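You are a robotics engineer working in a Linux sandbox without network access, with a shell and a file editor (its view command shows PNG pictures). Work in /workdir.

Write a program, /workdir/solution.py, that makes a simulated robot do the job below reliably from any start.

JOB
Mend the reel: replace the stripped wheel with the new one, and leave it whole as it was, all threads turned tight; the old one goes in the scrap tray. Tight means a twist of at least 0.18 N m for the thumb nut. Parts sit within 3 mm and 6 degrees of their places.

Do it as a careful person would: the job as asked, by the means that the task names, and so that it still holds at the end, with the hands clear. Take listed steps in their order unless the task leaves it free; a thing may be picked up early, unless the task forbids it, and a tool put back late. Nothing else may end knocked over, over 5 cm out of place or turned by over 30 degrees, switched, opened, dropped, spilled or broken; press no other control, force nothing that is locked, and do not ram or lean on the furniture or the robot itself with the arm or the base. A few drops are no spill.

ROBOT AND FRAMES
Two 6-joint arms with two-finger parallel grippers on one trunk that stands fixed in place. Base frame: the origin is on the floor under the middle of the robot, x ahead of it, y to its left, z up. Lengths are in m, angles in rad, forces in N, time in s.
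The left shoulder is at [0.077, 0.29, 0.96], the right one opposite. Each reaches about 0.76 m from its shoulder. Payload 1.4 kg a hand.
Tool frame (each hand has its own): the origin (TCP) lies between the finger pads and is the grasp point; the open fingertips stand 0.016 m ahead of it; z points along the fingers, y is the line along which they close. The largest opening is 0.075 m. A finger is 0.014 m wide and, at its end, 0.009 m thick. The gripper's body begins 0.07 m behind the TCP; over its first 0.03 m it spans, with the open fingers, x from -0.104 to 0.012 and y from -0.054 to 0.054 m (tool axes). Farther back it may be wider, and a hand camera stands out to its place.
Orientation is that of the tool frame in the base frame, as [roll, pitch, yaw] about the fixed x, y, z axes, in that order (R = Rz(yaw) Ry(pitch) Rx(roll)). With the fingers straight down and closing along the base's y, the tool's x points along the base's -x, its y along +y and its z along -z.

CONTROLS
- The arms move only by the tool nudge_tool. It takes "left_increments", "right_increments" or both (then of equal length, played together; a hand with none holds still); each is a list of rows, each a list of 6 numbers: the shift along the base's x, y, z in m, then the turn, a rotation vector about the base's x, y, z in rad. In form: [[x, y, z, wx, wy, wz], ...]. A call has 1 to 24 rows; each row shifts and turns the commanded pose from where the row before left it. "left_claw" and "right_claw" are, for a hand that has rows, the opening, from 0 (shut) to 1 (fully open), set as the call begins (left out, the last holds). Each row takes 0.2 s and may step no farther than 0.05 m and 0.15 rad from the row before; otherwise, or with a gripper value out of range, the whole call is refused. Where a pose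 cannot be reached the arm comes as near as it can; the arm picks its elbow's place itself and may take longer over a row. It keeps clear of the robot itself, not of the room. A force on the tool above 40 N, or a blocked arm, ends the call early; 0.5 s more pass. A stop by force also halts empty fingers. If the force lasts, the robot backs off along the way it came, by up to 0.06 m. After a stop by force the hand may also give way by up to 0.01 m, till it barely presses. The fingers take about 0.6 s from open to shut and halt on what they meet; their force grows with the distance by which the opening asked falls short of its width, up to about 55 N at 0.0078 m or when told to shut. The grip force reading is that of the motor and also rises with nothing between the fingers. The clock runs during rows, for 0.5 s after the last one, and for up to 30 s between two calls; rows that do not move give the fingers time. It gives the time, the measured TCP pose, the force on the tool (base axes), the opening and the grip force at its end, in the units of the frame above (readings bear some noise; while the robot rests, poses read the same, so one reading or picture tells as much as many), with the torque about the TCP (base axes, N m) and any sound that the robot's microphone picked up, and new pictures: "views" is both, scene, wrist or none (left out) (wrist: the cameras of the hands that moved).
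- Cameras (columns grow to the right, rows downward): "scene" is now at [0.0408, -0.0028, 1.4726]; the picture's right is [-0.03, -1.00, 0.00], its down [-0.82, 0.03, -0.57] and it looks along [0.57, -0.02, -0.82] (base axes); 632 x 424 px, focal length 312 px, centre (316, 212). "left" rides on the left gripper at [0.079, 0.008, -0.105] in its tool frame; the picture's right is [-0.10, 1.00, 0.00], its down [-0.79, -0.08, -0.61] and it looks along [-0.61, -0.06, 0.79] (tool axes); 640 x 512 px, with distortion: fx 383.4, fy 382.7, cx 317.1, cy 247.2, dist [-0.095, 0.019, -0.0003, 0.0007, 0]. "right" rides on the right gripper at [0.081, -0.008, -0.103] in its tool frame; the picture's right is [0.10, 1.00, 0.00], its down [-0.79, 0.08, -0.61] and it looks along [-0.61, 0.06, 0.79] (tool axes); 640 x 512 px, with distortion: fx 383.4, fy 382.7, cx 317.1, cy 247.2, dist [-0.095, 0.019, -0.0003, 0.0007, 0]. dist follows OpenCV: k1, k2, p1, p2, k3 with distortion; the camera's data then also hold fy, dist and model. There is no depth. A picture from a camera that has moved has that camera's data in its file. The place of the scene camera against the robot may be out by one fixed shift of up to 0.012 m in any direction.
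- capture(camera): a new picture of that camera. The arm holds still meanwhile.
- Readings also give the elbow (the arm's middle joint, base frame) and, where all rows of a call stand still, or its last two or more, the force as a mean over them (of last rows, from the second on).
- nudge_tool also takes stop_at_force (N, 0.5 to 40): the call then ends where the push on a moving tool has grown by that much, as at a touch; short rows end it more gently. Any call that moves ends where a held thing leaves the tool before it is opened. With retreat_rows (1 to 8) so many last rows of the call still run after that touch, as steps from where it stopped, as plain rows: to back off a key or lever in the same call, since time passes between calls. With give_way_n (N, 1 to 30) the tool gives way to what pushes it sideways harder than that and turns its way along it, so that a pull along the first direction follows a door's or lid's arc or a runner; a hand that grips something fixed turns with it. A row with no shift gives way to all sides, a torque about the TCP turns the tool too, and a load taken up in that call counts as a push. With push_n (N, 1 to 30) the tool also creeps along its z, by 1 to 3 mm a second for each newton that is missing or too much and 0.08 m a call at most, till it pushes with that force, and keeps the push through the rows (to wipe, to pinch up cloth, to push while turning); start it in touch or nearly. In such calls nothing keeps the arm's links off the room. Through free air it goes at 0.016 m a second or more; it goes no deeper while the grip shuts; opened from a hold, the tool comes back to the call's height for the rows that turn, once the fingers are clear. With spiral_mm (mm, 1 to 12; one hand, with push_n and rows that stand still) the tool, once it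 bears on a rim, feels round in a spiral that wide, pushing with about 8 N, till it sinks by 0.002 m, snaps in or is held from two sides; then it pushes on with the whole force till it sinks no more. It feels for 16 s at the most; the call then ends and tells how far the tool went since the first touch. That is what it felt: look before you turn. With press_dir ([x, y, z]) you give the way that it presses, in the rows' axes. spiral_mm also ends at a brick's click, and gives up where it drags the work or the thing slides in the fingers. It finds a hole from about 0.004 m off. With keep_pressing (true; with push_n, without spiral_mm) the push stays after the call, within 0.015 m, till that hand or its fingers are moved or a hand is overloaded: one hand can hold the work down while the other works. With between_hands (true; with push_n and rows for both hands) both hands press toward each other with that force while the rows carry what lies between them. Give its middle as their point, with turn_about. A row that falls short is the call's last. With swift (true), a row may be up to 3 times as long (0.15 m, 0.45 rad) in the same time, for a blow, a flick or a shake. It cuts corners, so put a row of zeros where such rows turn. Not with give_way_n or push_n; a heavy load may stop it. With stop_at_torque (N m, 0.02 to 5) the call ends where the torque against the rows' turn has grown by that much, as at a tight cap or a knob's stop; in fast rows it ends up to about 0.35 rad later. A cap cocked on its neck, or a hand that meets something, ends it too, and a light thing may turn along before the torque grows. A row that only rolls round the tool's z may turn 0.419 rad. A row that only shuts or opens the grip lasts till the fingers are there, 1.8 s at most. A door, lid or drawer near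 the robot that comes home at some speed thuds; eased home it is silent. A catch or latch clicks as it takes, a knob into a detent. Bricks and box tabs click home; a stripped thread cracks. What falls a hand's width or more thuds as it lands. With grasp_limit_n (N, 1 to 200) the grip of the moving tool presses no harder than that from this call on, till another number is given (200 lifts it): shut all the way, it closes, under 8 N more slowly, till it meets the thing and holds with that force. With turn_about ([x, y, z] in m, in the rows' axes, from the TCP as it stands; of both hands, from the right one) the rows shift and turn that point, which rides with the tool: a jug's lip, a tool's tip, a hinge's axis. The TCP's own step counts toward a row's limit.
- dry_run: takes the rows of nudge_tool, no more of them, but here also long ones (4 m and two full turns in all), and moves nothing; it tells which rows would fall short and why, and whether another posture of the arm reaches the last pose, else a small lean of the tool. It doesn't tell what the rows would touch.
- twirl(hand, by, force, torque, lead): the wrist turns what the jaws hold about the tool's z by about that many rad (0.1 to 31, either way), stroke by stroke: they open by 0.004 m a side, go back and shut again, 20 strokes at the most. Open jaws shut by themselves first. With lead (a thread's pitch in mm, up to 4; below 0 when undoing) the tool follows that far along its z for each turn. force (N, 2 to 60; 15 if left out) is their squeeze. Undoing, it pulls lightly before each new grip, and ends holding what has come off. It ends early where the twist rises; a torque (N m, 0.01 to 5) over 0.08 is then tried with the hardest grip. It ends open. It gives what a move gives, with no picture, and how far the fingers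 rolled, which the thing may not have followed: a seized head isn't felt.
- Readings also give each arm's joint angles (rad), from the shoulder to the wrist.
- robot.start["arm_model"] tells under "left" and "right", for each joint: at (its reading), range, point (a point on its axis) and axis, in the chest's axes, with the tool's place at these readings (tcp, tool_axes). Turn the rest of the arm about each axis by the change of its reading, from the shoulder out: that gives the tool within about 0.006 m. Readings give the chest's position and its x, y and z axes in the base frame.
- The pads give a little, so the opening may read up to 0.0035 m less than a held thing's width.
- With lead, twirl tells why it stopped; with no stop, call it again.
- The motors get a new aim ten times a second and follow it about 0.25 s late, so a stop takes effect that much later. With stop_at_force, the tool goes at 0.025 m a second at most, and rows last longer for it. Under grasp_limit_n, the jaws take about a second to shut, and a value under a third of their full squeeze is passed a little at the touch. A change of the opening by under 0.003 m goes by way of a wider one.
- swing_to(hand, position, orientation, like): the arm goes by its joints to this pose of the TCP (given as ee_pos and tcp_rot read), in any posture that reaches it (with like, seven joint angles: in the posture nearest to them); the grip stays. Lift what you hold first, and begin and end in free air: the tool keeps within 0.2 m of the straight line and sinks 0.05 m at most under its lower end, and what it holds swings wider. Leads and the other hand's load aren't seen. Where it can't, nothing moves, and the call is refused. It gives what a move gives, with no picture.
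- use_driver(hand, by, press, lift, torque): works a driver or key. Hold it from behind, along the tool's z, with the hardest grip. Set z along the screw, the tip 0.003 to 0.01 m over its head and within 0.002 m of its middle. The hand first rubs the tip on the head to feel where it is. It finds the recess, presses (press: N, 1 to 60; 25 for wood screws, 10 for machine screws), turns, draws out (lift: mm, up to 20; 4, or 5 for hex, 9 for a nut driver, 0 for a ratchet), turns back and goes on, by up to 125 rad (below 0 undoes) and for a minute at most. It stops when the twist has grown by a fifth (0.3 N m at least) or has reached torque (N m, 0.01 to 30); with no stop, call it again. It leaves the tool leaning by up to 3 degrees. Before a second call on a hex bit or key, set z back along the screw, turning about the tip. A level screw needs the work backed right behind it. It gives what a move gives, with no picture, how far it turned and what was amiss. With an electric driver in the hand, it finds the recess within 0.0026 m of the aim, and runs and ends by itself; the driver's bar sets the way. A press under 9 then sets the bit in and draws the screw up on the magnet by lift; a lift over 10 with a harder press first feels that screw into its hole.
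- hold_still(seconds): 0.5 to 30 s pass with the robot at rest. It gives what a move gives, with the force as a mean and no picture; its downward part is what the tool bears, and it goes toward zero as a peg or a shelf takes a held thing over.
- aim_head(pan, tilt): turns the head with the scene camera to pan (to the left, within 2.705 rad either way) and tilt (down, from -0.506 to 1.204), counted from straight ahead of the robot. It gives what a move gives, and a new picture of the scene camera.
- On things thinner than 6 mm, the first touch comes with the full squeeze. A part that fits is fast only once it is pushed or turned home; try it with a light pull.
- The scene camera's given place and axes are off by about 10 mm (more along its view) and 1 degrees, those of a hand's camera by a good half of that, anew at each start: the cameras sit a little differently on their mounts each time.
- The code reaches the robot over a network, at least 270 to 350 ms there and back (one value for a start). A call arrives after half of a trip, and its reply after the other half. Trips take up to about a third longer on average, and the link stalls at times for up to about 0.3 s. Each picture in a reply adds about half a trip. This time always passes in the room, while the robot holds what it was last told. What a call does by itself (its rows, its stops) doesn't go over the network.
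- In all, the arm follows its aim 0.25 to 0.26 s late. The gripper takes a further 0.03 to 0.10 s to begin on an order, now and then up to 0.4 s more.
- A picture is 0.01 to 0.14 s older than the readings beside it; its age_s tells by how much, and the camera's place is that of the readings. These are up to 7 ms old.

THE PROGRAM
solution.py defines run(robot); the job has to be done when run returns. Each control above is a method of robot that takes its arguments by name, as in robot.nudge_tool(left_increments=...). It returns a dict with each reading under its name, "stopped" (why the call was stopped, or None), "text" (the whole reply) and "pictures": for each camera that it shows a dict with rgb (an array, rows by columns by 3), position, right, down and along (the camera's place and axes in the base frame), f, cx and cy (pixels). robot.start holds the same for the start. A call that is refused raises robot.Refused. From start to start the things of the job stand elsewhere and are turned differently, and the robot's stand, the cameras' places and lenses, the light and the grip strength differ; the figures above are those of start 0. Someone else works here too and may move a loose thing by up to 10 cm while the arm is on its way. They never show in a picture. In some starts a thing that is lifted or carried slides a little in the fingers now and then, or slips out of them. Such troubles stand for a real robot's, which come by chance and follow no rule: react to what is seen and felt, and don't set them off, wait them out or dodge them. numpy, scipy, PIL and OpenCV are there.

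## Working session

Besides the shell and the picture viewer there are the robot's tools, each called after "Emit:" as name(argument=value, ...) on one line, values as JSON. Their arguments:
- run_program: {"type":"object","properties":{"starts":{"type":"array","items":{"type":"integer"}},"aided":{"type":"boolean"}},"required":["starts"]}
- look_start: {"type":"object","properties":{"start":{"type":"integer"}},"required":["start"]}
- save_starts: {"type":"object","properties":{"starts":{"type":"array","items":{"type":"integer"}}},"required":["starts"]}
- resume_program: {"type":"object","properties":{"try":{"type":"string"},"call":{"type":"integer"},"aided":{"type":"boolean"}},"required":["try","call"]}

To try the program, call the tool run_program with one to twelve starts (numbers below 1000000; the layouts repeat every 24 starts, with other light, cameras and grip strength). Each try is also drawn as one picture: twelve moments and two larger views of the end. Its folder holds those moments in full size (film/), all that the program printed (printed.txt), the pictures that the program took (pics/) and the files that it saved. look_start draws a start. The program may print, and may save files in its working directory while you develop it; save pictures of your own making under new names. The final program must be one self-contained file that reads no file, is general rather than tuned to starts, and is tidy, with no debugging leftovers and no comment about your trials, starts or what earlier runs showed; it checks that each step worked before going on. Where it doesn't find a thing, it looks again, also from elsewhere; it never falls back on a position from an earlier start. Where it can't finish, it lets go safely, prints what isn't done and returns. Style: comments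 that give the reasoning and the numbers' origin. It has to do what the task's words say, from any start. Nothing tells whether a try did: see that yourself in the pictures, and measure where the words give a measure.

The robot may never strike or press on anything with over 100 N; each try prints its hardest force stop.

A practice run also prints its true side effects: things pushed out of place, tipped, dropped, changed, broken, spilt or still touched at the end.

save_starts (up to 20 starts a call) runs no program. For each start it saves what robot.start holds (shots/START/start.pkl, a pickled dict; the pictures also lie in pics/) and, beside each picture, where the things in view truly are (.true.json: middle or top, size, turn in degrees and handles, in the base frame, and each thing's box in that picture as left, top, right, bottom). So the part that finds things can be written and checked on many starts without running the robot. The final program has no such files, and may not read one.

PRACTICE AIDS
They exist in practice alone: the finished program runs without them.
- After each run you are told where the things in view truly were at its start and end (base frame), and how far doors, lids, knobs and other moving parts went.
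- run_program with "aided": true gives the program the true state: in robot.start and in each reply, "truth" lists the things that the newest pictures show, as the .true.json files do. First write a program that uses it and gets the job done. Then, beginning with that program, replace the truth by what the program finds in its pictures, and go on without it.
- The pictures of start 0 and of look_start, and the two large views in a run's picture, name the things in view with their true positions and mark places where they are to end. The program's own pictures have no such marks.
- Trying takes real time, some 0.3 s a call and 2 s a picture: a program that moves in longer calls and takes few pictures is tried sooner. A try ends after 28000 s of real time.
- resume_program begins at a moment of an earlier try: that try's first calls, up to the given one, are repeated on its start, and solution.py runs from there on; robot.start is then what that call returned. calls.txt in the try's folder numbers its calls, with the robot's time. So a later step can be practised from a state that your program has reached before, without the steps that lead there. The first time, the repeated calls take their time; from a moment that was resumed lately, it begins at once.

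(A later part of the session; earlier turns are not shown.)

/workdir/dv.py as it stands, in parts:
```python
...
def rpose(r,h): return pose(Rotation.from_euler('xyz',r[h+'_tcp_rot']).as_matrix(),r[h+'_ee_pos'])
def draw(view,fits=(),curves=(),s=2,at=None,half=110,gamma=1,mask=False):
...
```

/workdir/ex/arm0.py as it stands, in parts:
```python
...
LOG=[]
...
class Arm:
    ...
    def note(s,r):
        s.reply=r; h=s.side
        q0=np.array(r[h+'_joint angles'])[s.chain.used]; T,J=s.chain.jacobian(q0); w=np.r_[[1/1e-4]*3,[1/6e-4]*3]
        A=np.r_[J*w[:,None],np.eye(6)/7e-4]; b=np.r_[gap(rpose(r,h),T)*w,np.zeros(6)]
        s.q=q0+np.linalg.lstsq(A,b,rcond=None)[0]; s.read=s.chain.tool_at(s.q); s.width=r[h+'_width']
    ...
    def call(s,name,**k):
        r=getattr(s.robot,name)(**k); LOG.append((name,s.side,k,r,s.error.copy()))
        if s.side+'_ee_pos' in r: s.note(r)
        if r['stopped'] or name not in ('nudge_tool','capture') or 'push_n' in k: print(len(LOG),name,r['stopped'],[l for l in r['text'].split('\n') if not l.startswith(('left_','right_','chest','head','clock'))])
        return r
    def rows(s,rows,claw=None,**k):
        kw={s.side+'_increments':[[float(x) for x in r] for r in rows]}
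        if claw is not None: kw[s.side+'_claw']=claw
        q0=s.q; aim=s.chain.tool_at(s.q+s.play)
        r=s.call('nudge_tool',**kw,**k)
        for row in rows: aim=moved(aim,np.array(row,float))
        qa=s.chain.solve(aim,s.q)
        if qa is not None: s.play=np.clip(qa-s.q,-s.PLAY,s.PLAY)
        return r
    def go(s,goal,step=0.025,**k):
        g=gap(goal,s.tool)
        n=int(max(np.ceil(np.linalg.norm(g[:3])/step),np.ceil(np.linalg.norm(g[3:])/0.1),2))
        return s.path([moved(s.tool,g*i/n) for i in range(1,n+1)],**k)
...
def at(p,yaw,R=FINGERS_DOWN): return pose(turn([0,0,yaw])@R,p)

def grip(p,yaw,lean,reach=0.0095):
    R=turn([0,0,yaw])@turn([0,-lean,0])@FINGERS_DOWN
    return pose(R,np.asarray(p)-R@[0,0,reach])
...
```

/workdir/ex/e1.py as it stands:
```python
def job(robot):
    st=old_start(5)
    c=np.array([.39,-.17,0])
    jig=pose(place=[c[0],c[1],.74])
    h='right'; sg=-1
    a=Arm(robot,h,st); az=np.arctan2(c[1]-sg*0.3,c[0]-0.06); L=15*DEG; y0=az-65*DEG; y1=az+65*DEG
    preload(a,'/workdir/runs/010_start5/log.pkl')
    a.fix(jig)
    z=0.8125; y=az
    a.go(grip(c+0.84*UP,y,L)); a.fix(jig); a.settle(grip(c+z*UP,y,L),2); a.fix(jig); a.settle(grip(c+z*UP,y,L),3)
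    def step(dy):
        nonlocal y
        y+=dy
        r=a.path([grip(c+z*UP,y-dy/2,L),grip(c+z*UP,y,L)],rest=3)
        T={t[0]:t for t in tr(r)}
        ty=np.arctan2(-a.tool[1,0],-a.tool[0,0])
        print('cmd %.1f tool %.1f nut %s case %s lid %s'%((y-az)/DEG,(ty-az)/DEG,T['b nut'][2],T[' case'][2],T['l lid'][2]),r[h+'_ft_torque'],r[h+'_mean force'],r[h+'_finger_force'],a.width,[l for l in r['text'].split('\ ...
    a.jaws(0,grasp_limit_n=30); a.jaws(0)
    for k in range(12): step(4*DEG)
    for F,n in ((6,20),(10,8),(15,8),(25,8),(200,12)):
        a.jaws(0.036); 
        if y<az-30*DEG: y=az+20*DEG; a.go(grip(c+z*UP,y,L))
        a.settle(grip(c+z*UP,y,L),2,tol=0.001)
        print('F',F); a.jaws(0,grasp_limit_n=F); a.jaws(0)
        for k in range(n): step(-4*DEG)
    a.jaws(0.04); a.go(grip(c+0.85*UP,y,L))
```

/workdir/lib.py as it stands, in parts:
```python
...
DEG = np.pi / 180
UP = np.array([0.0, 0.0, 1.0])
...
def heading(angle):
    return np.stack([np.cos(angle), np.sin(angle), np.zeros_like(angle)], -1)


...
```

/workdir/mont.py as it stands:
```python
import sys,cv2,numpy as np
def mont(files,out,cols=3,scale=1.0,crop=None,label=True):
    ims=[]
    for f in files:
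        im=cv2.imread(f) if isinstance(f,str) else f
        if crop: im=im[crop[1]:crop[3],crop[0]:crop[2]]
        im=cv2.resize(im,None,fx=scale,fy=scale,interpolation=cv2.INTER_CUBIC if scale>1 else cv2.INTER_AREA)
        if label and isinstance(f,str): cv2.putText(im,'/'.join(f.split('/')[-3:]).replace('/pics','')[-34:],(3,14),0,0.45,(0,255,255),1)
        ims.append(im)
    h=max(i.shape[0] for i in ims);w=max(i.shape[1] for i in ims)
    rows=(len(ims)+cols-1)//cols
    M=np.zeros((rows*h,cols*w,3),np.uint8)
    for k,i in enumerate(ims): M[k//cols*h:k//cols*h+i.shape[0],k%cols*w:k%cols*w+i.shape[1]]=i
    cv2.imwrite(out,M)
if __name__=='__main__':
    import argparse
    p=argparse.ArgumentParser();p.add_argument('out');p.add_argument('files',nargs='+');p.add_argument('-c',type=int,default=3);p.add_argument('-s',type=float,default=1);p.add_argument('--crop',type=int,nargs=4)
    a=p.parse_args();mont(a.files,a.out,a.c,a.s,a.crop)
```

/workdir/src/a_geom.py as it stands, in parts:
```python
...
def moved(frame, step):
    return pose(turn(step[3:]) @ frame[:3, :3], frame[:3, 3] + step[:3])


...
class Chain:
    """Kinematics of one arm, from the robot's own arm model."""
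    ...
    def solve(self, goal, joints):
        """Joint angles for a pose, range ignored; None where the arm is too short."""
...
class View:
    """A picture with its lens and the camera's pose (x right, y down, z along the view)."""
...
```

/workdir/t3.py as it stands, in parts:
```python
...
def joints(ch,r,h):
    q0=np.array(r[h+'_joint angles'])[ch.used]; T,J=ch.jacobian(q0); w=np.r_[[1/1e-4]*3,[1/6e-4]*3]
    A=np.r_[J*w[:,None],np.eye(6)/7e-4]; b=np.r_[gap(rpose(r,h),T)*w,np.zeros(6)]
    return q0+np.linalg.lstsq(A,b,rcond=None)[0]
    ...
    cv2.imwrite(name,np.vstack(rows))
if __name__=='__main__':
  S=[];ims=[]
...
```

```bash
cd /workdir && cat > fr.py <<'E'
from dv import *
from t3 import joints
from scipy.optimize import least_squares
def load(runs,side):
    seq=[];st=None
    for run,upto in runs:
        s0,L=pickle.load(open(f'runs/{run}/log.pkl','rb')); st=st or s0
        for e in L[:upto]:
            if e[0]=='nudge_tool' and e[1]==side: seq.append((np.array(e[2][side+'_increments']),e[3]))
    return st,seq
def scatter(series,name,W=450,H=330,xr=0.03,yr=0.025):
    ims=[]
    for xs,ys,lab in series:
        im=np.full((H,W,3),255,np.uint8); P=lambda x,y:(int(W/2+np.clip(x/xr,-.99,.99)*W/2),int(H/2-np.clip(y/yr,-.99,.99)*H/2))
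        for g in np.arange(-0.03,0.031,0.005): cv2.line(im,P(g,-1),P(g,1),(225,)*3);cv2.line(im,P(-1,g),P(1,g),(225,)*3)
        cv2.line(im,P(0,-1),P(0,1),(0,0,0));cv2.line(im,P(-1,0),P(1,0),(0,0,0))
        for x,y in zip(xs,ys): cv2.circle(im,P(x,y),2,(200,0,0),-1)
        cv2.putText(im,lab,(3,12),0,0.45,(0,0,0)); cv2.rectangle(im,(0,0),(W-1,H-1),(0,0,0)); ims.append(im)
    mont(ims,name,3)
if __name__=='__main__':
    side='right'; st,seq=load([('010_start5',115),('012_start5',None)],side); ch=Chain(st,side)
    Q=np.array([joints(ch,r,side) for _,r in seq]); W=np.array([r[side+'_width'] for _,r in seq]); FF=np.array([r[side+'_finger_force'] for _,r in seq])
    def cmds(x):
        aim=moved(rpose(st,side),x); C=[]
        for (rows,r),q in zip(seq,Q):
            for row in rows: aim=moved(aim,row)
            C.append(ch.solve(aim,q))
        return np.array(C)
    dQ=np.diff(Q,axis=0,prepend=Q[:1]); free=FF<3
    def res(x):
        E=cmds(x[:6])-Q; m=(np.abs(dQ)>0.01)&free[:,None]
        return (E-np.sign(dQ)*x[6:12])[m]*1000
    s=least_squares(res,np.r_[np.zeros(6),[0.005]*6],loss='soft_l1',x_scale=1e-3,max_nfev=8); print(s.x*1000,np.std(s.fun))
    E=cmds(s.x[:6])-Q
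    scatter([(dQ[free,j],E[free,j],f'j{j+1}') for j in range(6)],'v/a.png')
    pickle.dump((Q,E,free),open('fr.pkl','wb'))
E
python fr.py
```

```text
[-1.56 -1.65  0.63  3.9   4.82  6.41  4.2  12.71  9.22  4.5   4.69  6.69] 4.974832897921007
```

View /workdir/v/a.png

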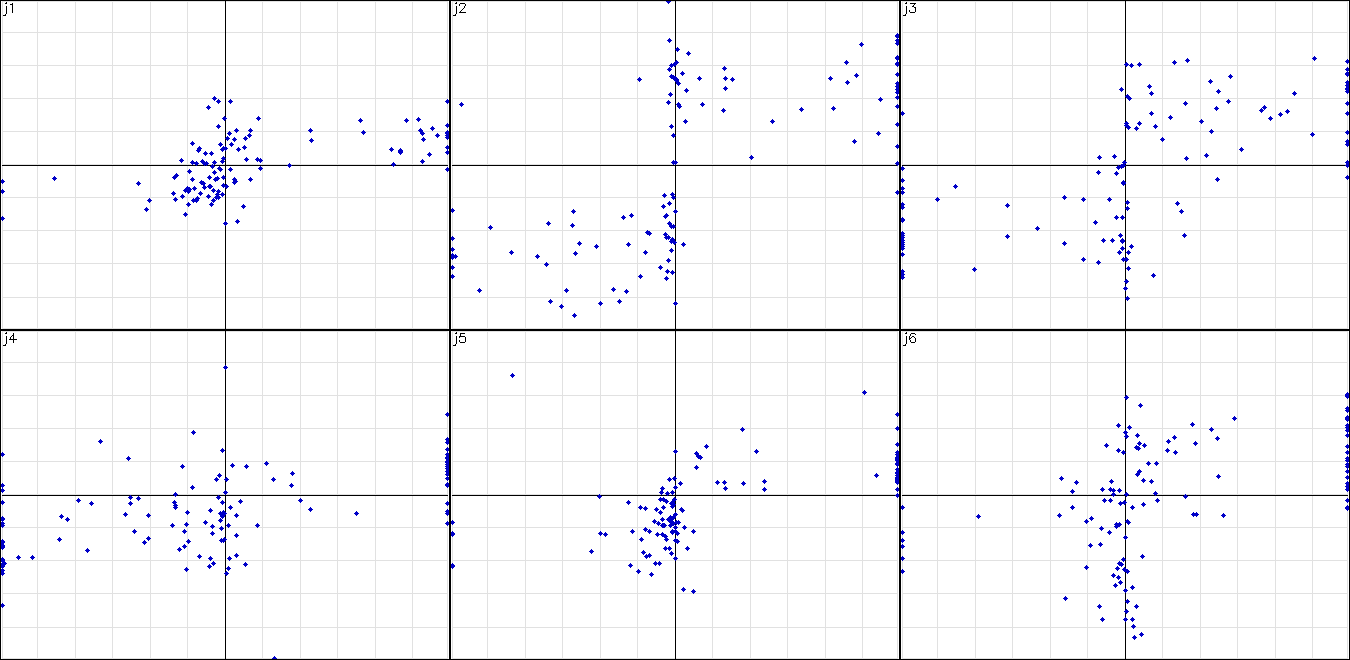

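```bash
cd /workdir && python - <<'E'
from dv import *
Q,E,free=pickle.load(open('fr.pkl','rb'))
dQ=np.diff(Q,axis=0,prepend=Q[:1])
ims=[]
for j in range(6):
    W,H=1500,170; im=np.full((H,W,3),255,np.uint8); P=lambda i,y:(int(10+i*(W-20)/len(Q)),int(H/2-np.clip(y/0.025,-1,1)*H/2))
    for g in np.arange(-0.02,0.021,0.01): cv2.line(im,P(0,g),P(len(Q),g),(220,)*3)
    for i in range(len(Q)):
        col=(0,0,255) if dQ[i,j]>0.003 else (255,0,0) if dQ[i,j]<-0.003 else (150,150,150)
        cv2.circle(im,P(i,E[i,j]),3,col,-1 if free[i] else 1)
    cv2.rectangle(im,(0,0),(W-1,H-1),(0,0,0)); ims.append(im)
cv2.imwrite('v/a.png',np.vstack(ims))
E
```

```text
(no output)
```

View /workdir/v/a.png

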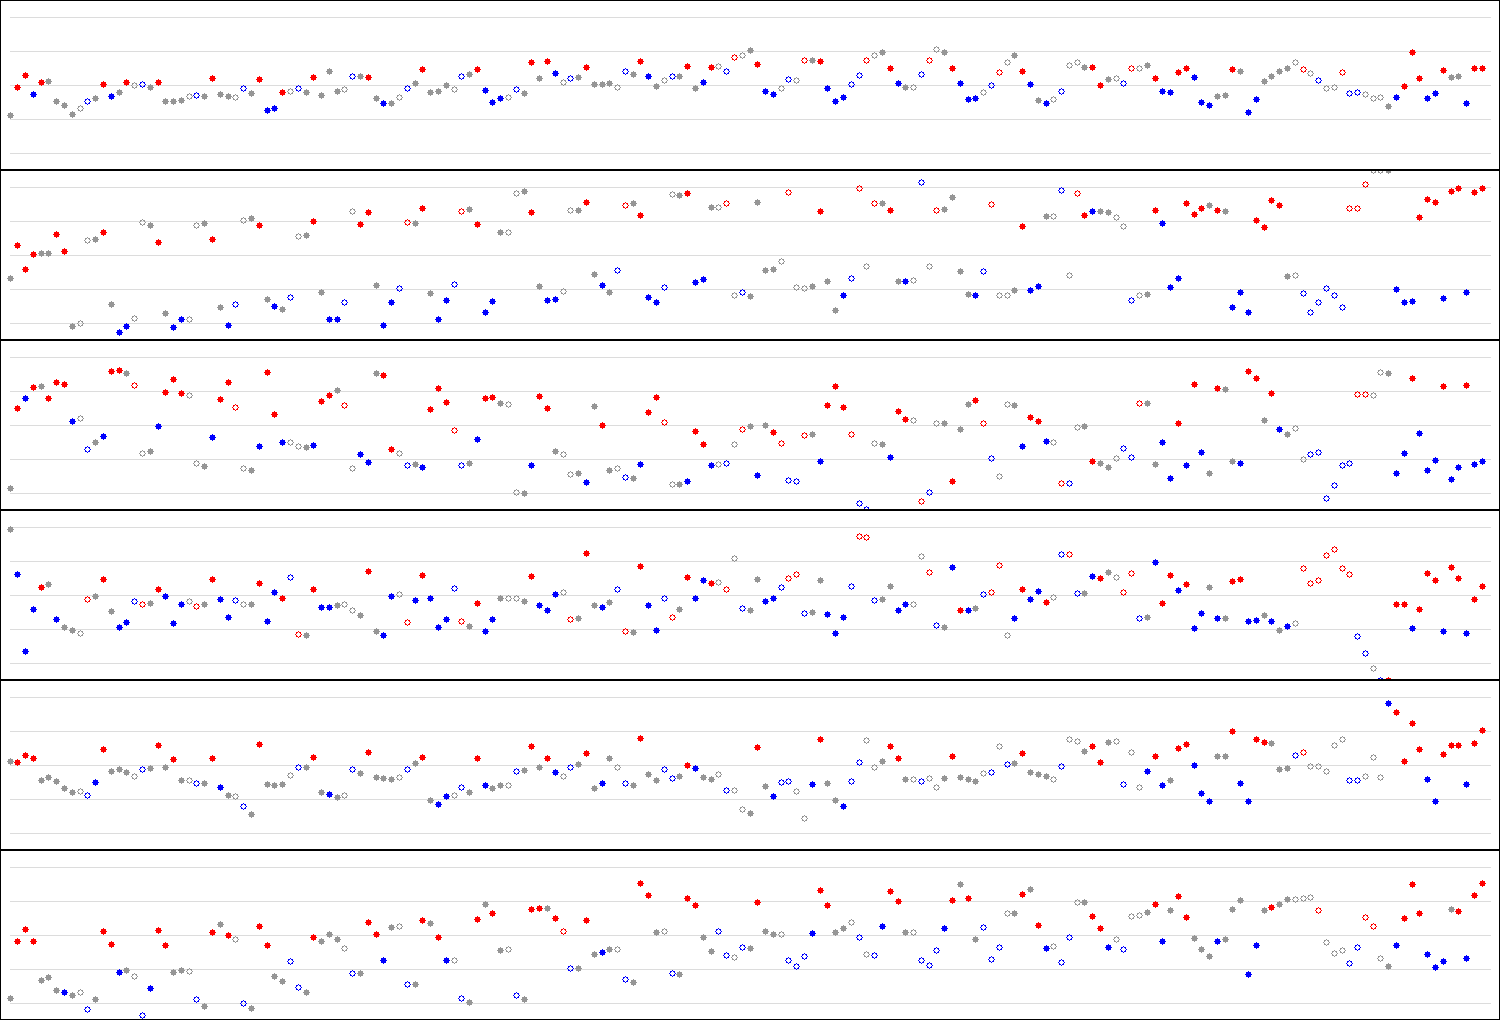

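```bash
cd /workdir && cat > ms.py <<'E'
from dv import *
def views(run,idx=None,side='right'):
    st,L=pickle.load(open(f'runs/{run}/log.pkl','rb'))
    C=[e for e in L if e[0]=='capture' and len(e)>6]
    out=[]
    for i,e in enumerate(C):
        if idx is not None and i not in idx and i-len(C) not in idx: continue
        v=View(e[3]['pictures'][e[1]],e[6]); v.reply=e[5]; v.truth=e[3].get('truth'); out.append(v)
    return out
E
python - <<'E'
from ms import *
V=views('012_start5',range(-9,0))
c=np.array([.3892,-.170,0.78])
mont([draw(v,s=5,at=c,half=85,gamma=0.8) for v in (V[0],V[5])],'v/a.png',2)
V=views('012_start5',[-19,-26,-17,-12])
mont([draw(v,s=5,at=v.eye+v.frame[:3,2]*0.14+v.frame[:3,1]*-0.012,half=75,gamma=0.55) for v in V],'v/b.png',2)
E
```

```text
(no output)
```

View /workdir/v/a.png

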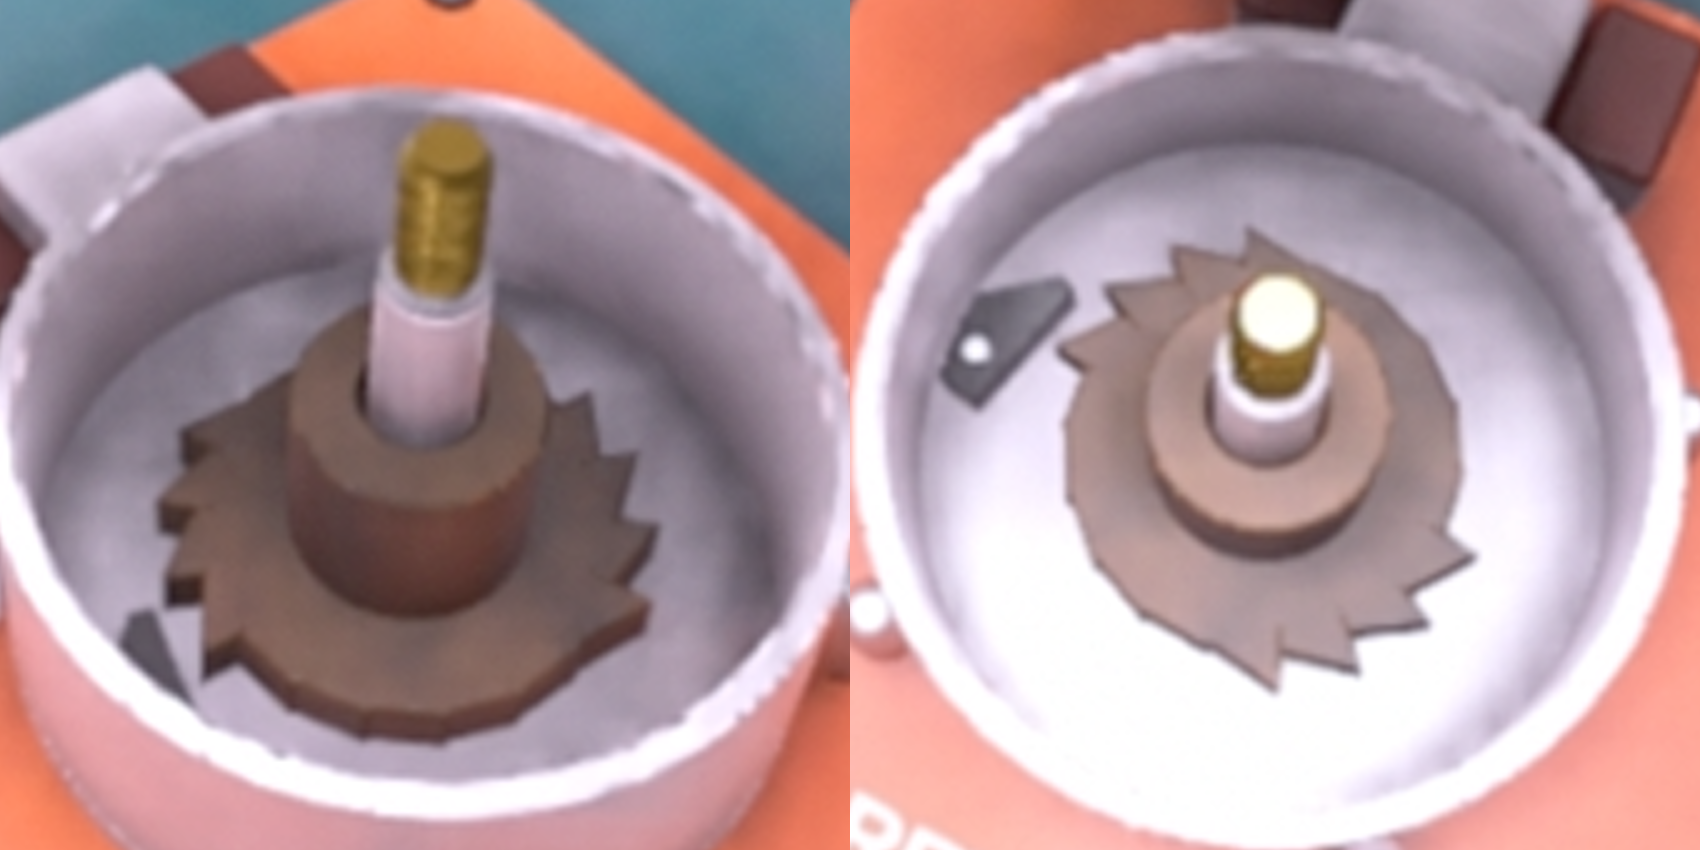

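View /workdir/v/b.png

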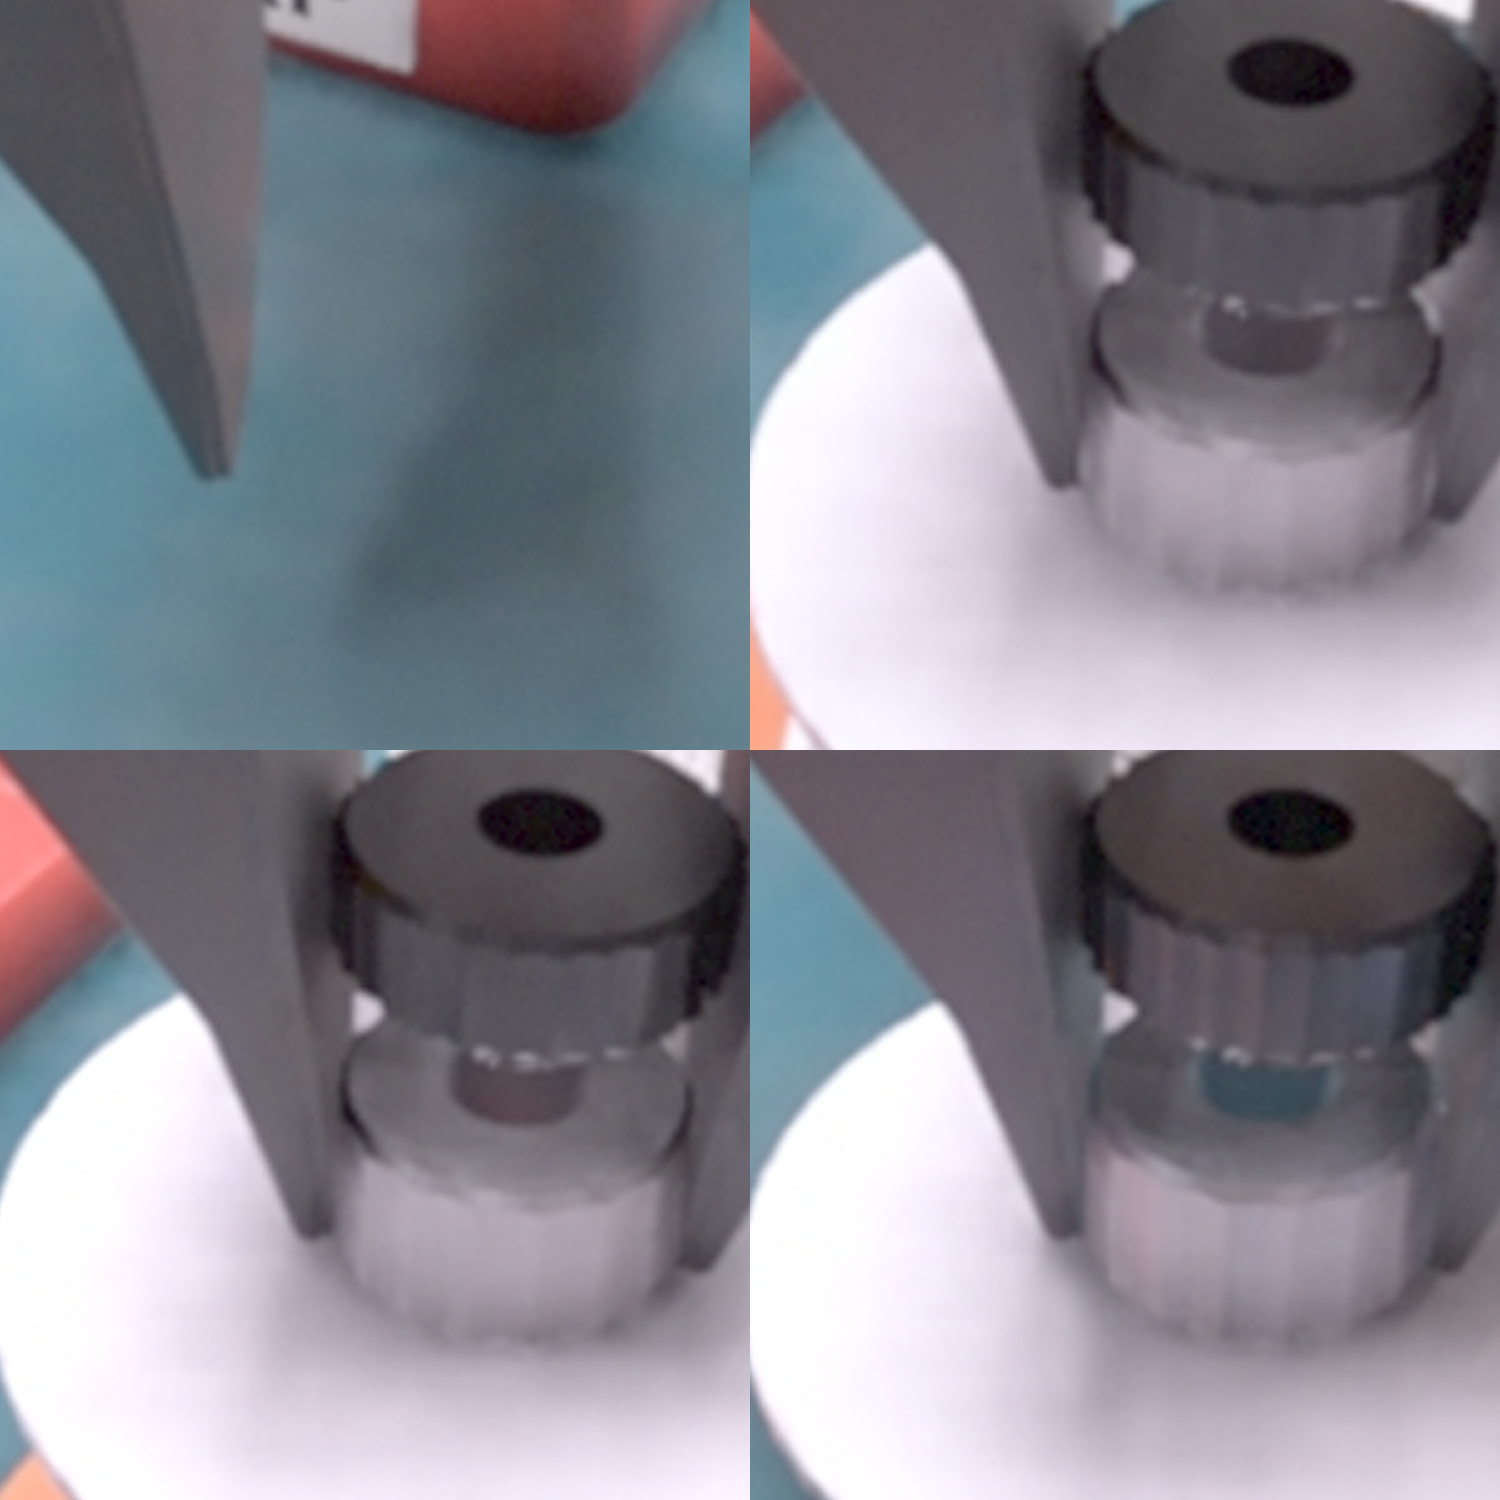

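```bash
cd /workdir && cat > ex/e1.py <<'E'
def job(robot):
    c=np.array([t for t in robot.start['truth'] if t['name']=='reel lid'][0]['centre']); c[2]=0
    A={k:Arm(robot,k,robot.start) for k in ('left','right')}
    A['left'].go(at([0.25,0.38,1.0],0.3)); A['right'].note(A['left'].reply); A['right'].go(at([0.25,-0.38,1.0],-0.3))
    A['left'].note(A['right'].reply)
    A['left'].call('aim_head',pan=-0.1,tilt=0.95)
    for h,sg in (('right',-1),('left',1)):
        a=A[h]; a.note(LOG[-1][3]); d=c[:2]-[0.06,sg*0.3]; az=np.arctan2(d[1],d[0]); r=np.linalg.norm(d)
        if r>0.58: continue
        L=(15 if r<0.5 else 25)*DEG
        a.go(grip(c+0.93*UP-heading(az)*(r-0.4),az,10*DEG),views='wrist')
        a.go(grip(c+0.87*UP,az,L),views='wrist')
        a.go(grip(c+0.86*UP,az+sg*70*DEG,L),views='wrist')
        a.go(grip(c+0.86*UP,az-sg*60*DEG,L),views='wrist')
        a.go(at([0.25,sg*0.38,1.0],sg*0.3))
E
cat lib.py ex/arm0.py ex/e1.py > solution.py
```

```text
(no output)
```

Emit:
run_program(starts=[0,2,4,7,8,9,11,12,15,17,20,21], aided=true)

```text
start 0: the program crashed; ended at 17 s after 5 calls; force stops 0; side effects: none; picture: runs/014_start0/film.png
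truly, at the start (base frame, m): reel case middle [0.501, 0.03, 0.785], turned -90.0 degrees; new wheel middle [0.548, -0.18, 0.752], turned 139.0 degrees; reel lid middle [0.49, 0.03, 0.79], turned -90.0 degrees; thumb nut middle [0.49, 0.03, 0.809], turned -90.0 degrees; scrap tray top [0.6, 0.22, 0.744], turned -90.0 degrees; scrap tray middle [0.6, 0.22, 0.755], turned -90.0 degrees
truly, at the end (base frame, m): reel case middle [0.501, 0.03, 0.785], turned -90.0 degrees; new wheel middle [0.548, -0.18, 0.752], turned 139.0 degrees; reel lid middle [0.49, 0.03, 0.79], turned -90.0 degrees; thumb nut middle [0.49, 0.03, 0.809], turned -90.0 degrees; scrap tray top [0.6, 0.22, 0.744], turned -90.0 degrees; scrap tray middle [0.6, 0.22, 0.755], turned -90.0 degrees; leaflet middle [0.785, -0.07, 0.873], turned -93.0 degrees
3 aim_head None []
Traceback (most recent call last):
  File "solution.py", line 465, in run
    try: job(robot)
         ~~~^^^^^^^
  File "solution.py", line 486, in job
    a.go(grip(c+0.86*UP,az+sg*70*DEG,L),views='wrist')
    ~~~~^^^^^^^^^^^^^^^^^^^^^^^^^^^^^^^^^^^^^^^^^^^^^^
  File "solution.py", line 424, in go
    return s.path([moved(s.tool,g*i/n) for i in range(1,n+1)],**k)
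           ~~~~~~^^^^^^^^^^^^^^^^^^^^^^^^^^^^^^^^^^^^^^^^^^^^^^^^^
  File "solution.py", line 428, in path
    q=s.joints_for(p,q)
  File "solution.py", line 397, in joints_for
    def joints_for(s,p,q): return s.chain.solve(moved(p,-s.res),q+s.off)-s.off
                                  ~~~~~~~~~~~~~~~~~~~~~~~~~~~~~~~~~~~~~~^~~~~~
TypeError: unsupported operand type(s) for -: 'NoneType' and 'float'

start 2: the program crashed; ended at 17 s after 5 calls; force stops 0; side effects: none; picture: runs/014_start2/film.png
truly, at the start (base frame, m): reel case middle [0.501, 0.03, 0.785], turned -90.0 degrees; new wheel middle [0.611, -0.06, 0.752], turned -140.0 degrees; reel lid middle [0.49, 0.03, 0.79], turned -90.0 degrees; thumb nut middle [0.49, 0.03, 0.809], turned -90.0 degrees; scrap tray top [0.6, 0.22, 0.744], turned -90.0 degrees; scrap tray middle [0.6, 0.22, 0.755], turned -90.0 degrees
truly, at the end (base frame, m): reel case middle [0.501, 0.03, 0.785], turned -90.0 degrees; new wheel middle [0.611, -0.06, 0.752], turned -140.0 degrees; reel lid middle [0.49, 0.03, 0.79], turned -90.0 degrees; thumb nut middle [0.49, 0.03, 0.809], turned -90.0 degrees; scrap tray top [0.6, 0.22, 0.744], turned -90.0 degrees; scrap tray middle [0.6, 0.22, 0.755], turned -90.0 degrees; leaflet middle [0.795, 0.058, 0.873], turned -90.0 degrees
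3 aim_head None []
Traceback (most recent call last):
  File "solution.py", line 465, in run
    try: job(robot)
         ~~~^^^^^^^
  File "solution.py", line 486, in job
    a.go(grip(c+0.86*UP,az+sg*70*DEG,L),views='wrist')
    ~~~~^^^^^^^^^^^^^^^^^^^^^^^^^^^^^^^^^^^^^^^^^^^^^^
  File "solution.py", line 424, in go
    return s.path([moved(s.tool,g*i/n) for i in range(1,n+1)],**k)
           ~~~~~~^^^^^^^^^^^^^^^^^^^^^^^^^^^^^^^^^^^^^^^^^^^^^^^^^
  File "solution.py", line 428, in path
    q=s.joints_for(p,q)
  File "solution.py", line 397, in joints_for
    def joints_for(s,p,q): return s.chain.solve(moved(p,-s.res),q+s.off)-s.off
                                  ~~~~~~~~~~~~~~~~~~~~~~~~~~~~~~~~~~~~~~^~~~~~
TypeError: unsupported operand type(s) for -: 'NoneType' and 'float'

start 4: the program ran to its end; ended at 30 s after 8 calls; force stops 0; side effects: none; picture: runs/014_start4/film.png
truly, at the start (base frame, m): reel case middle [0.501, -0.17, 0.785], turned -90.0 degrees; new wheel middle [0.483, -0.319, 0.752], turned 164.0 degrees; reel lid middle [0.49, -0.17, 0.79], turned -90.0 degrees; thumb nut middle [0.49, -0.17, 0.809], turned -90.0 degrees; scrap tray top [0.6, 0.02, 0.744], turned -90.0 degrees; scrap tray middle [0.6, 0.02, 0.755], turned -90.0 degrees
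truly, at the end (base frame, m): reel case middle [0.501, -0.17, 0.785], turned -90.0 degrees; new wheel middle [0.483, -0.319, 0.752], turned 164.0 degrees; reel lid middle [0.49, -0.17, 0.79], turned -90.0 degrees; thumb nut middle [0.49, -0.17, 0.809], turned -90.0 degrees; scrap tray top [0.6, 0.02, 0.744], turned -90.0 degrees
3 aim_head None []

start 7: the program ran to its end; ended at 30 s after 8 calls; force stops 0; side effects: none; picture: runs/014_start7/film.png
truly, at the start (base frame, m): reel case middle [0.501, -0.12, 0.785], turned -90.0 degrees; new wheel middle [0.595, -0.327, 0.752], turned -149.0 degrees; reel lid middle [0.49, -0.12, 0.79], turned -90.0 degrees; thumb nut middle [0.49, -0.12, 0.809], turned -90.0 degrees; scrap tray top [0.6, 0.07, 0.744], turned -90.0 degrees; scrap tray middle [0.6, 0.07, 0.755], turned -90.0 degrees
truly, at the end (base frame, m): reel case middle [0.501, -0.12, 0.785], turned -90.0 degrees; new wheel middle [0.595, -0.327, 0.752], turned -149.0 degrees; reel lid middle [0.49, -0.12, 0.79], turned -90.0 degrees; thumb nut middle [0.49, -0.12, 0.809], turned -90.0 degrees; scrap tray top [0.6, 0.07, 0.744], turned -90.0 degrees
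3 aim_head None []

start 8: the program crashed; ended at 38 s after 10 calls; force stops 0; side effects: none; picture: runs/014_start8/film.png
truly, at the start (base frame, m): reel case middle [0.401, -0.17, 0.785], turned -90.0 degrees; new wheel middle [0.318, -0.293, 0.752], turned 53.0 degrees; reel lid middle [0.39, -0.17, 0.79], turned -90.0 degrees; thumb nut middle [0.39, -0.17, 0.809], turned -90.0 degrees; scrap tray top [0.5, 0.02, 0.744], turned -90.0 degrees; scrap tray middle [0.5, 0.02, 0.755], turned -90.0 degrees; leaflet middle [0.612, -0.28, 0.873], turned -88.0 degrees
truly, at the end (base frame, m): reel case middle [0.401, -0.17, 0.785], turned -90.0 degrees; new wheel middle [0.318, -0.293, 0.752], turned 53.0 degrees; reel lid middle [0.39, -0.17, 0.79], turned -90.0 degrees; thumb nut middle [0.39, -0.17, 0.809], turned -90.0 degrees; leaflet middle [0.612, -0.28, 0.873], turned -88.0 degrees; scrap tray middle [0.5, 0.02, 0.755], turned -90.0 degrees
3 aim_head None []
Traceback (most recent call last):
  File "solution.py", line 465, in run
    try: job(robot)
         ~~~^^^^^^^
  File "solution.py", line 486, in job
    a.go(grip(c+0.86*UP,az+sg*70*DEG,L),views='wrist')
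    ~~~~^^^^^^^^^^^^^^^^^^^^^^^^^^^^^^^^^^^^^^^^^^^^^^
  File "solution.py", line 424, in go
    return s.path([moved(s.tool,g*i/n) for i in range(1,n+1)],**k)
           ~~~~~~^^^^^^^^^^^^^^^^^^^^^^^^^^^^^^^^^^^^^^^^^^^^^^^^^
  File "solution.py", line 428, in path
    q=s.joints_for(p,q)
  File "solution.py", line 397, in joints_for
    def joints_for(s,p,q): return s.chain.solve(moved(p,-s.res),q+s.off)-s.off
                                  ~~~~~~~~~~~~~~~~~~~~~~~~~~~~~~~~~~~~~~^~~~~~
TypeError: unsupported operand type(s) for -: 'NoneType' and 'float'

start 9: the program crashed; ended at 39 s after 10 calls; force stops 0; side effects: none; picture: runs/014_start9/film.png
truly, at the start (base frame, m): reel case middle [0.501, -0.07, 0.785], turned -90.0 degrees; new wheel middle [0.395, -0.055, 0.752], turned 39.0 degrees; reel lid middle [0.49, -0.07, 0.79], turned -90.0 degrees; thumb nut middle [0.49, -0.07, 0.809], turned -90.0 degrees; scrap tray top [0.6, 0.12, 0.744], turned -90.0 degrees; scrap tray middle [0.6, 0.12, 0.755], turned -90.0 degrees
truly, at the end (base frame, m): reel case middle [0.501, -0.07, 0.785], turned -90.0 degrees; new wheel middle [0.395, -0.055, 0.752], turned 39.0 degrees; reel lid middle [0.49, -0.07, 0.79], turned -90.0 degrees; thumb nut middle [0.49, -0.07, 0.809], turned -90.0 degrees; scrap tray middle [0.6, 0.12, 0.755], turned -90.0 degrees; leaflet middle [0.786, -0.083, 0.873], turned -87.0 degrees
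3 aim_head None []
Traceback (most recent call last):
  File "solution.py", line 465, in run
    try: job(robot)
         ~~~^^^^^^^
  File "solution.py", line 486, in job
    a.go(grip(c+0.86*UP,az+sg*70*DEG,L),views='wrist')
    ~~~~^^^^^^^^^^^^^^^^^^^^^^^^^^^^^^^^^^^^^^^^^^^^^^
  File "solution.py", line 424, in go
    return s.path([moved(s.tool,g*i/n) for i in range(1,n+1)],**k)
           ~~~~~~^^^^^^^^^^^^^^^^^^^^^^^^^^^^^^^^^^^^^^^^^^^^^^^^^
  File "solution.py", line 428, in path
    q=s.joints_for(p,q)
  File "solution.py", line 397, in joints_for
    def joints_for(s,p,q): return s.chain.solve(moved(p,-s.res),q+s.off)-s.off
                                  ~~~~~~~~~~~~~~~~~~~~~~~~~~~~~~~~~~~~~~^~~~~~
TypeError: unsupported operand type(s) for -: 'NoneType' and 'float'

start 11: the program ran to its end; ended at 53 s after 13 calls; force stops 0; side effects: none; picture: runs/014_start11/film.png
truly, at the start (base frame, m): reel case middle [0.446, -0.05, 0.785], turned -135.0 degrees; new wheel middle [0.526, -0.145, 0.752], turned -78.0 degrees; reel lid middle [0.438, -0.042, 0.79], turned -135.0 degrees; thumb nut middle [0.438, -0.042, 0.809], turned -135.0 degrees; scrap tray top [0.651, 0.014, 0.744], turned -135.0 degrees; leaflet middle [0.671, -0.237, 0.873], turned -133.0 degrees
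truly, at the end (base frame, m): reel case middle [0.446, -0.05, 0.785], turned -135.0 degrees; new wheel middle [0.526, -0.145, 0.752], turned -78.0 degrees; reel lid middle [0.438, -0.042, 0.79], turned -135.0 degrees; thumb nut middle [0.438, -0.042, 0.809], turned -135.0 degrees; scrap tray top [0.651, 0.014, 0.744], turned -135.0 degrees
3 aim_head None []

start 12: the program crashed; ended at 39 s after 10 calls; force stops 0; side effects: none; picture: runs/014_start12/film.png
truly, at the start (base frame, m): reel case middle [0.501, -0.07, 0.785], turned -90.0 degrees; new wheel middle [0.401, -0.07, 0.752], turned 117.0 degrees; reel lid middle [0.49, -0.07, 0.79], turned -90.0 degrees; thumb nut middle [0.49, -0.07, 0.809], turned -90.0 degrees; scrap tray top [0.6, 0.12, 0.744], turned -90.0 degrees; scrap tray middle [0.6, 0.12, 0.755], turned -90.0 degrees
truly, at the end (base frame, m): reel case middle [0.501, -0.07, 0.785], turned -90.0 degrees; new wheel middle [0.401, -0.07, 0.752], turned 117.0 degrees; reel lid middle [0.49, -0.07, 0.79], turned -90.0 degrees; thumb nut middle [0.49, -0.07, 0.809], turned -90.0 degrees; scrap tray middle [0.6, 0.12, 0.755], turned -90.0 degrees; leaflet middle [0.75, -0.224, 0.873], turned -101.0 degrees
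3 aim_head None []
Traceback (most recent call last):
  File "solution.py", line 465, in run
    try: job(robot)
         ~~~^^^^^^^
  File "solution.py", line 486, in job
    a.go(grip(c+0.86*UP,az+sg*70*DEG,L),views='wrist')
    ~~~~^^^^^^^^^^^^^^^^^^^^^^^^^^^^^^^^^^^^^^^^^^^^^^
  File "solution.py", line 424, in go
    return s.path([moved(s.tool,g*i/n) for i in range(1,n+1)],**k)
           ~~~~~~^^^^^^^^^^^^^^^^^^^^^^^^^^^^^^^^^^^^^^^^^^^^^^^^^
  File "solution.py", line 428, in path
    q=s.joints_for(p,q)
  File "solution.py", line 397, in joints_for
    def joints_for(s,p,q): return s.chain.solve(moved(p,-s.res),q+s.off)-s.off
                                  ~~~~~~~~~~~~~~~~~~~~~~~~~~~~~~~~~~~~~~^~~~~~
TypeError: unsupported operand type(s) for -: 'NoneType' and 'float'

start 15: the program crashed; ended at 38 s after 10 calls; force stops 0; side effects: none; picture: runs/014_start15/film.png
truly, at the start (base frame, m): reel case middle [0.401, -0.17, 0.785], turned -90.0 degrees; new wheel middle [0.418, -0.375, 0.752], turned -134.0 degrees; reel lid middle [0.39, -0.17, 0.79], turned -90.0 degrees; thumb nut middle [0.39, -0.17, 0.809], turned -90.0 degrees; scrap tray top [0.5, 0.02, 0.744], turned -90.0 degrees; scrap tray middle [0.5, 0.02, 0.755], turned -90.0 degrees; leaflet middle [0.625, -0.333, 0.873], turned -92.0 degrees
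truly, at the end (base frame, m): reel case middle [0.401, -0.17, 0.785], turned -90.0 degrees; new wheel middle [0.418, -0.375, 0.752], turned -134.0 degrees; reel lid middle [0.39, -0.17, 0.79], turned -90.0 degrees; thumb nut middle [0.39, -0.17, 0.809], turned -90.0 degrees; scrap tray middle [0.5, 0.02, 0.755], turned -90.0 degrees; leaflet middle [0.625, -0.333, 0.873], turned -92.0 degrees
3 aim_head None []
Traceback (most recent call last):
  File "solution.py", line 465, in run
    try: job(robot)
         ~~~^^^^^^^
  File "solution.py", line 486, in job
    a.go(grip(c+0.86*UP,az+sg*70*DEG,L),views='wrist')
    ~~~~^^^^^^^^^^^^^^^^^^^^^^^^^^^^^^^^^^^^^^^^^^^^^^
  File "solution.py", line 424, in go
    return s.path([moved(s.tool,g*i/n) for i in range(1,n+1)],**k)
           ~~~~~~^^^^^^^^^^^^^^^^^^^^^^^^^^^^^^^^^^^^^^^^^^^^^^^^^
  File "solution.py", line 428, in path
    q=s.joints_for(p,q)
  File "solution.py", line 397, in joints_for
    def joints_for(s,p,q): return s.chain.solve(moved(p,-s.res),q+s.off)-s.off
                                  ~~~~~~~~~~~~~~~~~~~~~~~~~~~~~~~~~~~~~~^~~~~~
TypeError: unsupported operand type(s) for -: 'NoneType' and 'float'

start 17: the program ran to its end; ended at 30 s after 8 calls; force stops 0; side effects: none; picture: runs/014_start17/film.png
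truly, at the start (base frame, m): reel case middle [0.501, -0.12, 0.785], turned -90.0 degrees; new wheel middle [0.613, -0.096, 0.752], turned -6.0 degrees; reel lid middle [0.49, -0.12, 0.79], turned -90.0 degrees; thumb nut middle [0.49, -0.12, 0.809], turned -90.0 degrees; scrap tray top [0.6, 0.07, 0.744], turned -90.0 degrees; scrap tray middle [0.6, 0.07, 0.755], turned -90.0 degrees
truly, at the end (base frame, m): reel case middle [0.501, -0.12, 0.785], turned -90.0 degrees; new wheel middle [0.613, -0.096, 0.752], turned -6.0 degrees; reel lid middle [0.49, -0.12, 0.79], turned -90.0 degrees; thumb nut middle [0.49, -0.12, 0.809], turned -90.0 degrees; scrap tray top [0.6, 0.07, 0.744], turned -90.0 degrees
3 aim_head None []

start 20: the program crashed; ended at 17 s after 5 calls; force stops 0; side effects: none; picture: runs/014_start20/film.png
truly, at the start (base frame, m): reel case middle [0.501, 0.03, 0.785], turned -90.0 degrees; new wheel middle [0.623, 0.092, 0.752], turned 156.0 degrees; reel lid middle [0.49, 0.03, 0.79], turned -90.0 degrees; thumb nut middle [0.49, 0.03, 0.809], turned -90.0 degrees; scrap tray top [0.6, 0.22, 0.744], turned -90.0 degrees; scrap tray middle [0.6, 0.22, 0.755], turned -90.0 degrees
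truly, at the end (base frame, m): reel case middle [0.501, 0.03, 0.785], turned -90.0 degrees; new wheel middle [0.623, 0.092, 0.752], turned 156.0 degrees; reel lid middle [0.49, 0.03, 0.79], turned -90.0 degrees; thumb nut middle [0.49, 0.03, 0.809], turned -90.0 degrees; scrap tray top [0.6, 0.22, 0.744], turned -90.0 degrees; scrap tray middle [0.6, 0.22, 0.755], turned -90.0 degrees; leaflet middle [0.786, -0.019, 0.873], turned -93.0 degrees
3 aim_head None []
Traceback (most recent call last):
  File "solution.py", line 465, in run
    try: job(robot)
         ~~~^^^^^^^
  File "solution.py", line 486, in job
    a.go(grip(c+0.86*UP,az+sg*70*DEG,L),views='wrist')
    ~~~~^^^^^^^^^^^^^^^^^^^^^^^^^^^^^^^^^^^^^^^^^^^^^^
  File "solution.py", line 424, in go
    return s.path([moved(s.tool,g*i/n) for i in range(1,n+1)],**k)
           ~~~~~~^^^^^^^^^^^^^^^^^^^^^^^^^^^^^^^^^^^^^^^^^^^^^^^^^
  File "solution.py", line 428, in path
    q=s.joints_for(p,q)
  File "solution.py", line 397, in joints_for
    def joints_for(s,p,q): return s.chain.solve(moved(p,-s.res),q+s.off)-s.off
                                  ~~~~~~~~~~~~~~~~~~~~~~~~~~~~~~~~~~~~~~^~~~~~
TypeError: unsupported operand type(s) for -: 'NoneType' and 'float'

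start 21: the program ran to its end; ended at 29 s after 8 calls; force stops 0; side effects: none; picture: runs/014_start21/film.png
truly, at the start (base frame, m): reel case middle [0.501, -0.17, 0.785], turned -90.0 degrees; new wheel middle [0.587, -0.262, 0.752], turned 101.0 degrees; reel lid middle [0.49, -0.17, 0.79], turned -90.0 degrees; thumb nut middle [0.49, -0.17, 0.809], turned -90.0 degrees; scrap tray top [0.6, 0.02, 0.744], turned -90.0 degrees; scrap tray middle [0.6, 0.02, 0.755], turned -90.0 degrees
truly, at the end (base frame, m): reel case middle [0.501, -0.17, 0.785], turned -90.0 degrees; new wheel middle [0.587, -0.262, 0.752], turned 101.0 degrees; reel lid middle [0.49, -0.17, 0.79], turned -90.0 degrees; thumb nut middle [0.49, -0.17, 0.809], turned -90.0 degrees; scrap tray top [0.6, 0.02, 0.744], turned -90.0 degrees
3 aim_head None []
```

```bash
cd /workdir && python - <<'E'
from dv import *
S=[];H=[]
for s in (0,2,4,7,8,9,11,12,15,17,20,21):
    st,L=pickle.load(open(f'runs/014_start{s}/log.pkl','rb'))
    im=L[2][3]['pictures']['scene']['rgb'][30:330,120:520,::-1].copy(); cv2.putText(im,str(s),(3,15),0,.5,(0,255,255)); S.append(im)
    P=[e[3]['pictures'][e[1]] for e in L[3:] if e[3].get('pictures')]
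    H.append(cv2.rotate(P[0]['rgb'][...,::-1].copy(),cv2.ROTATE_180))
mont(S,'v/a.png',4,1.2); mont(H,'v/b.png',4,0.72)
E
```

```text
(no output)
```

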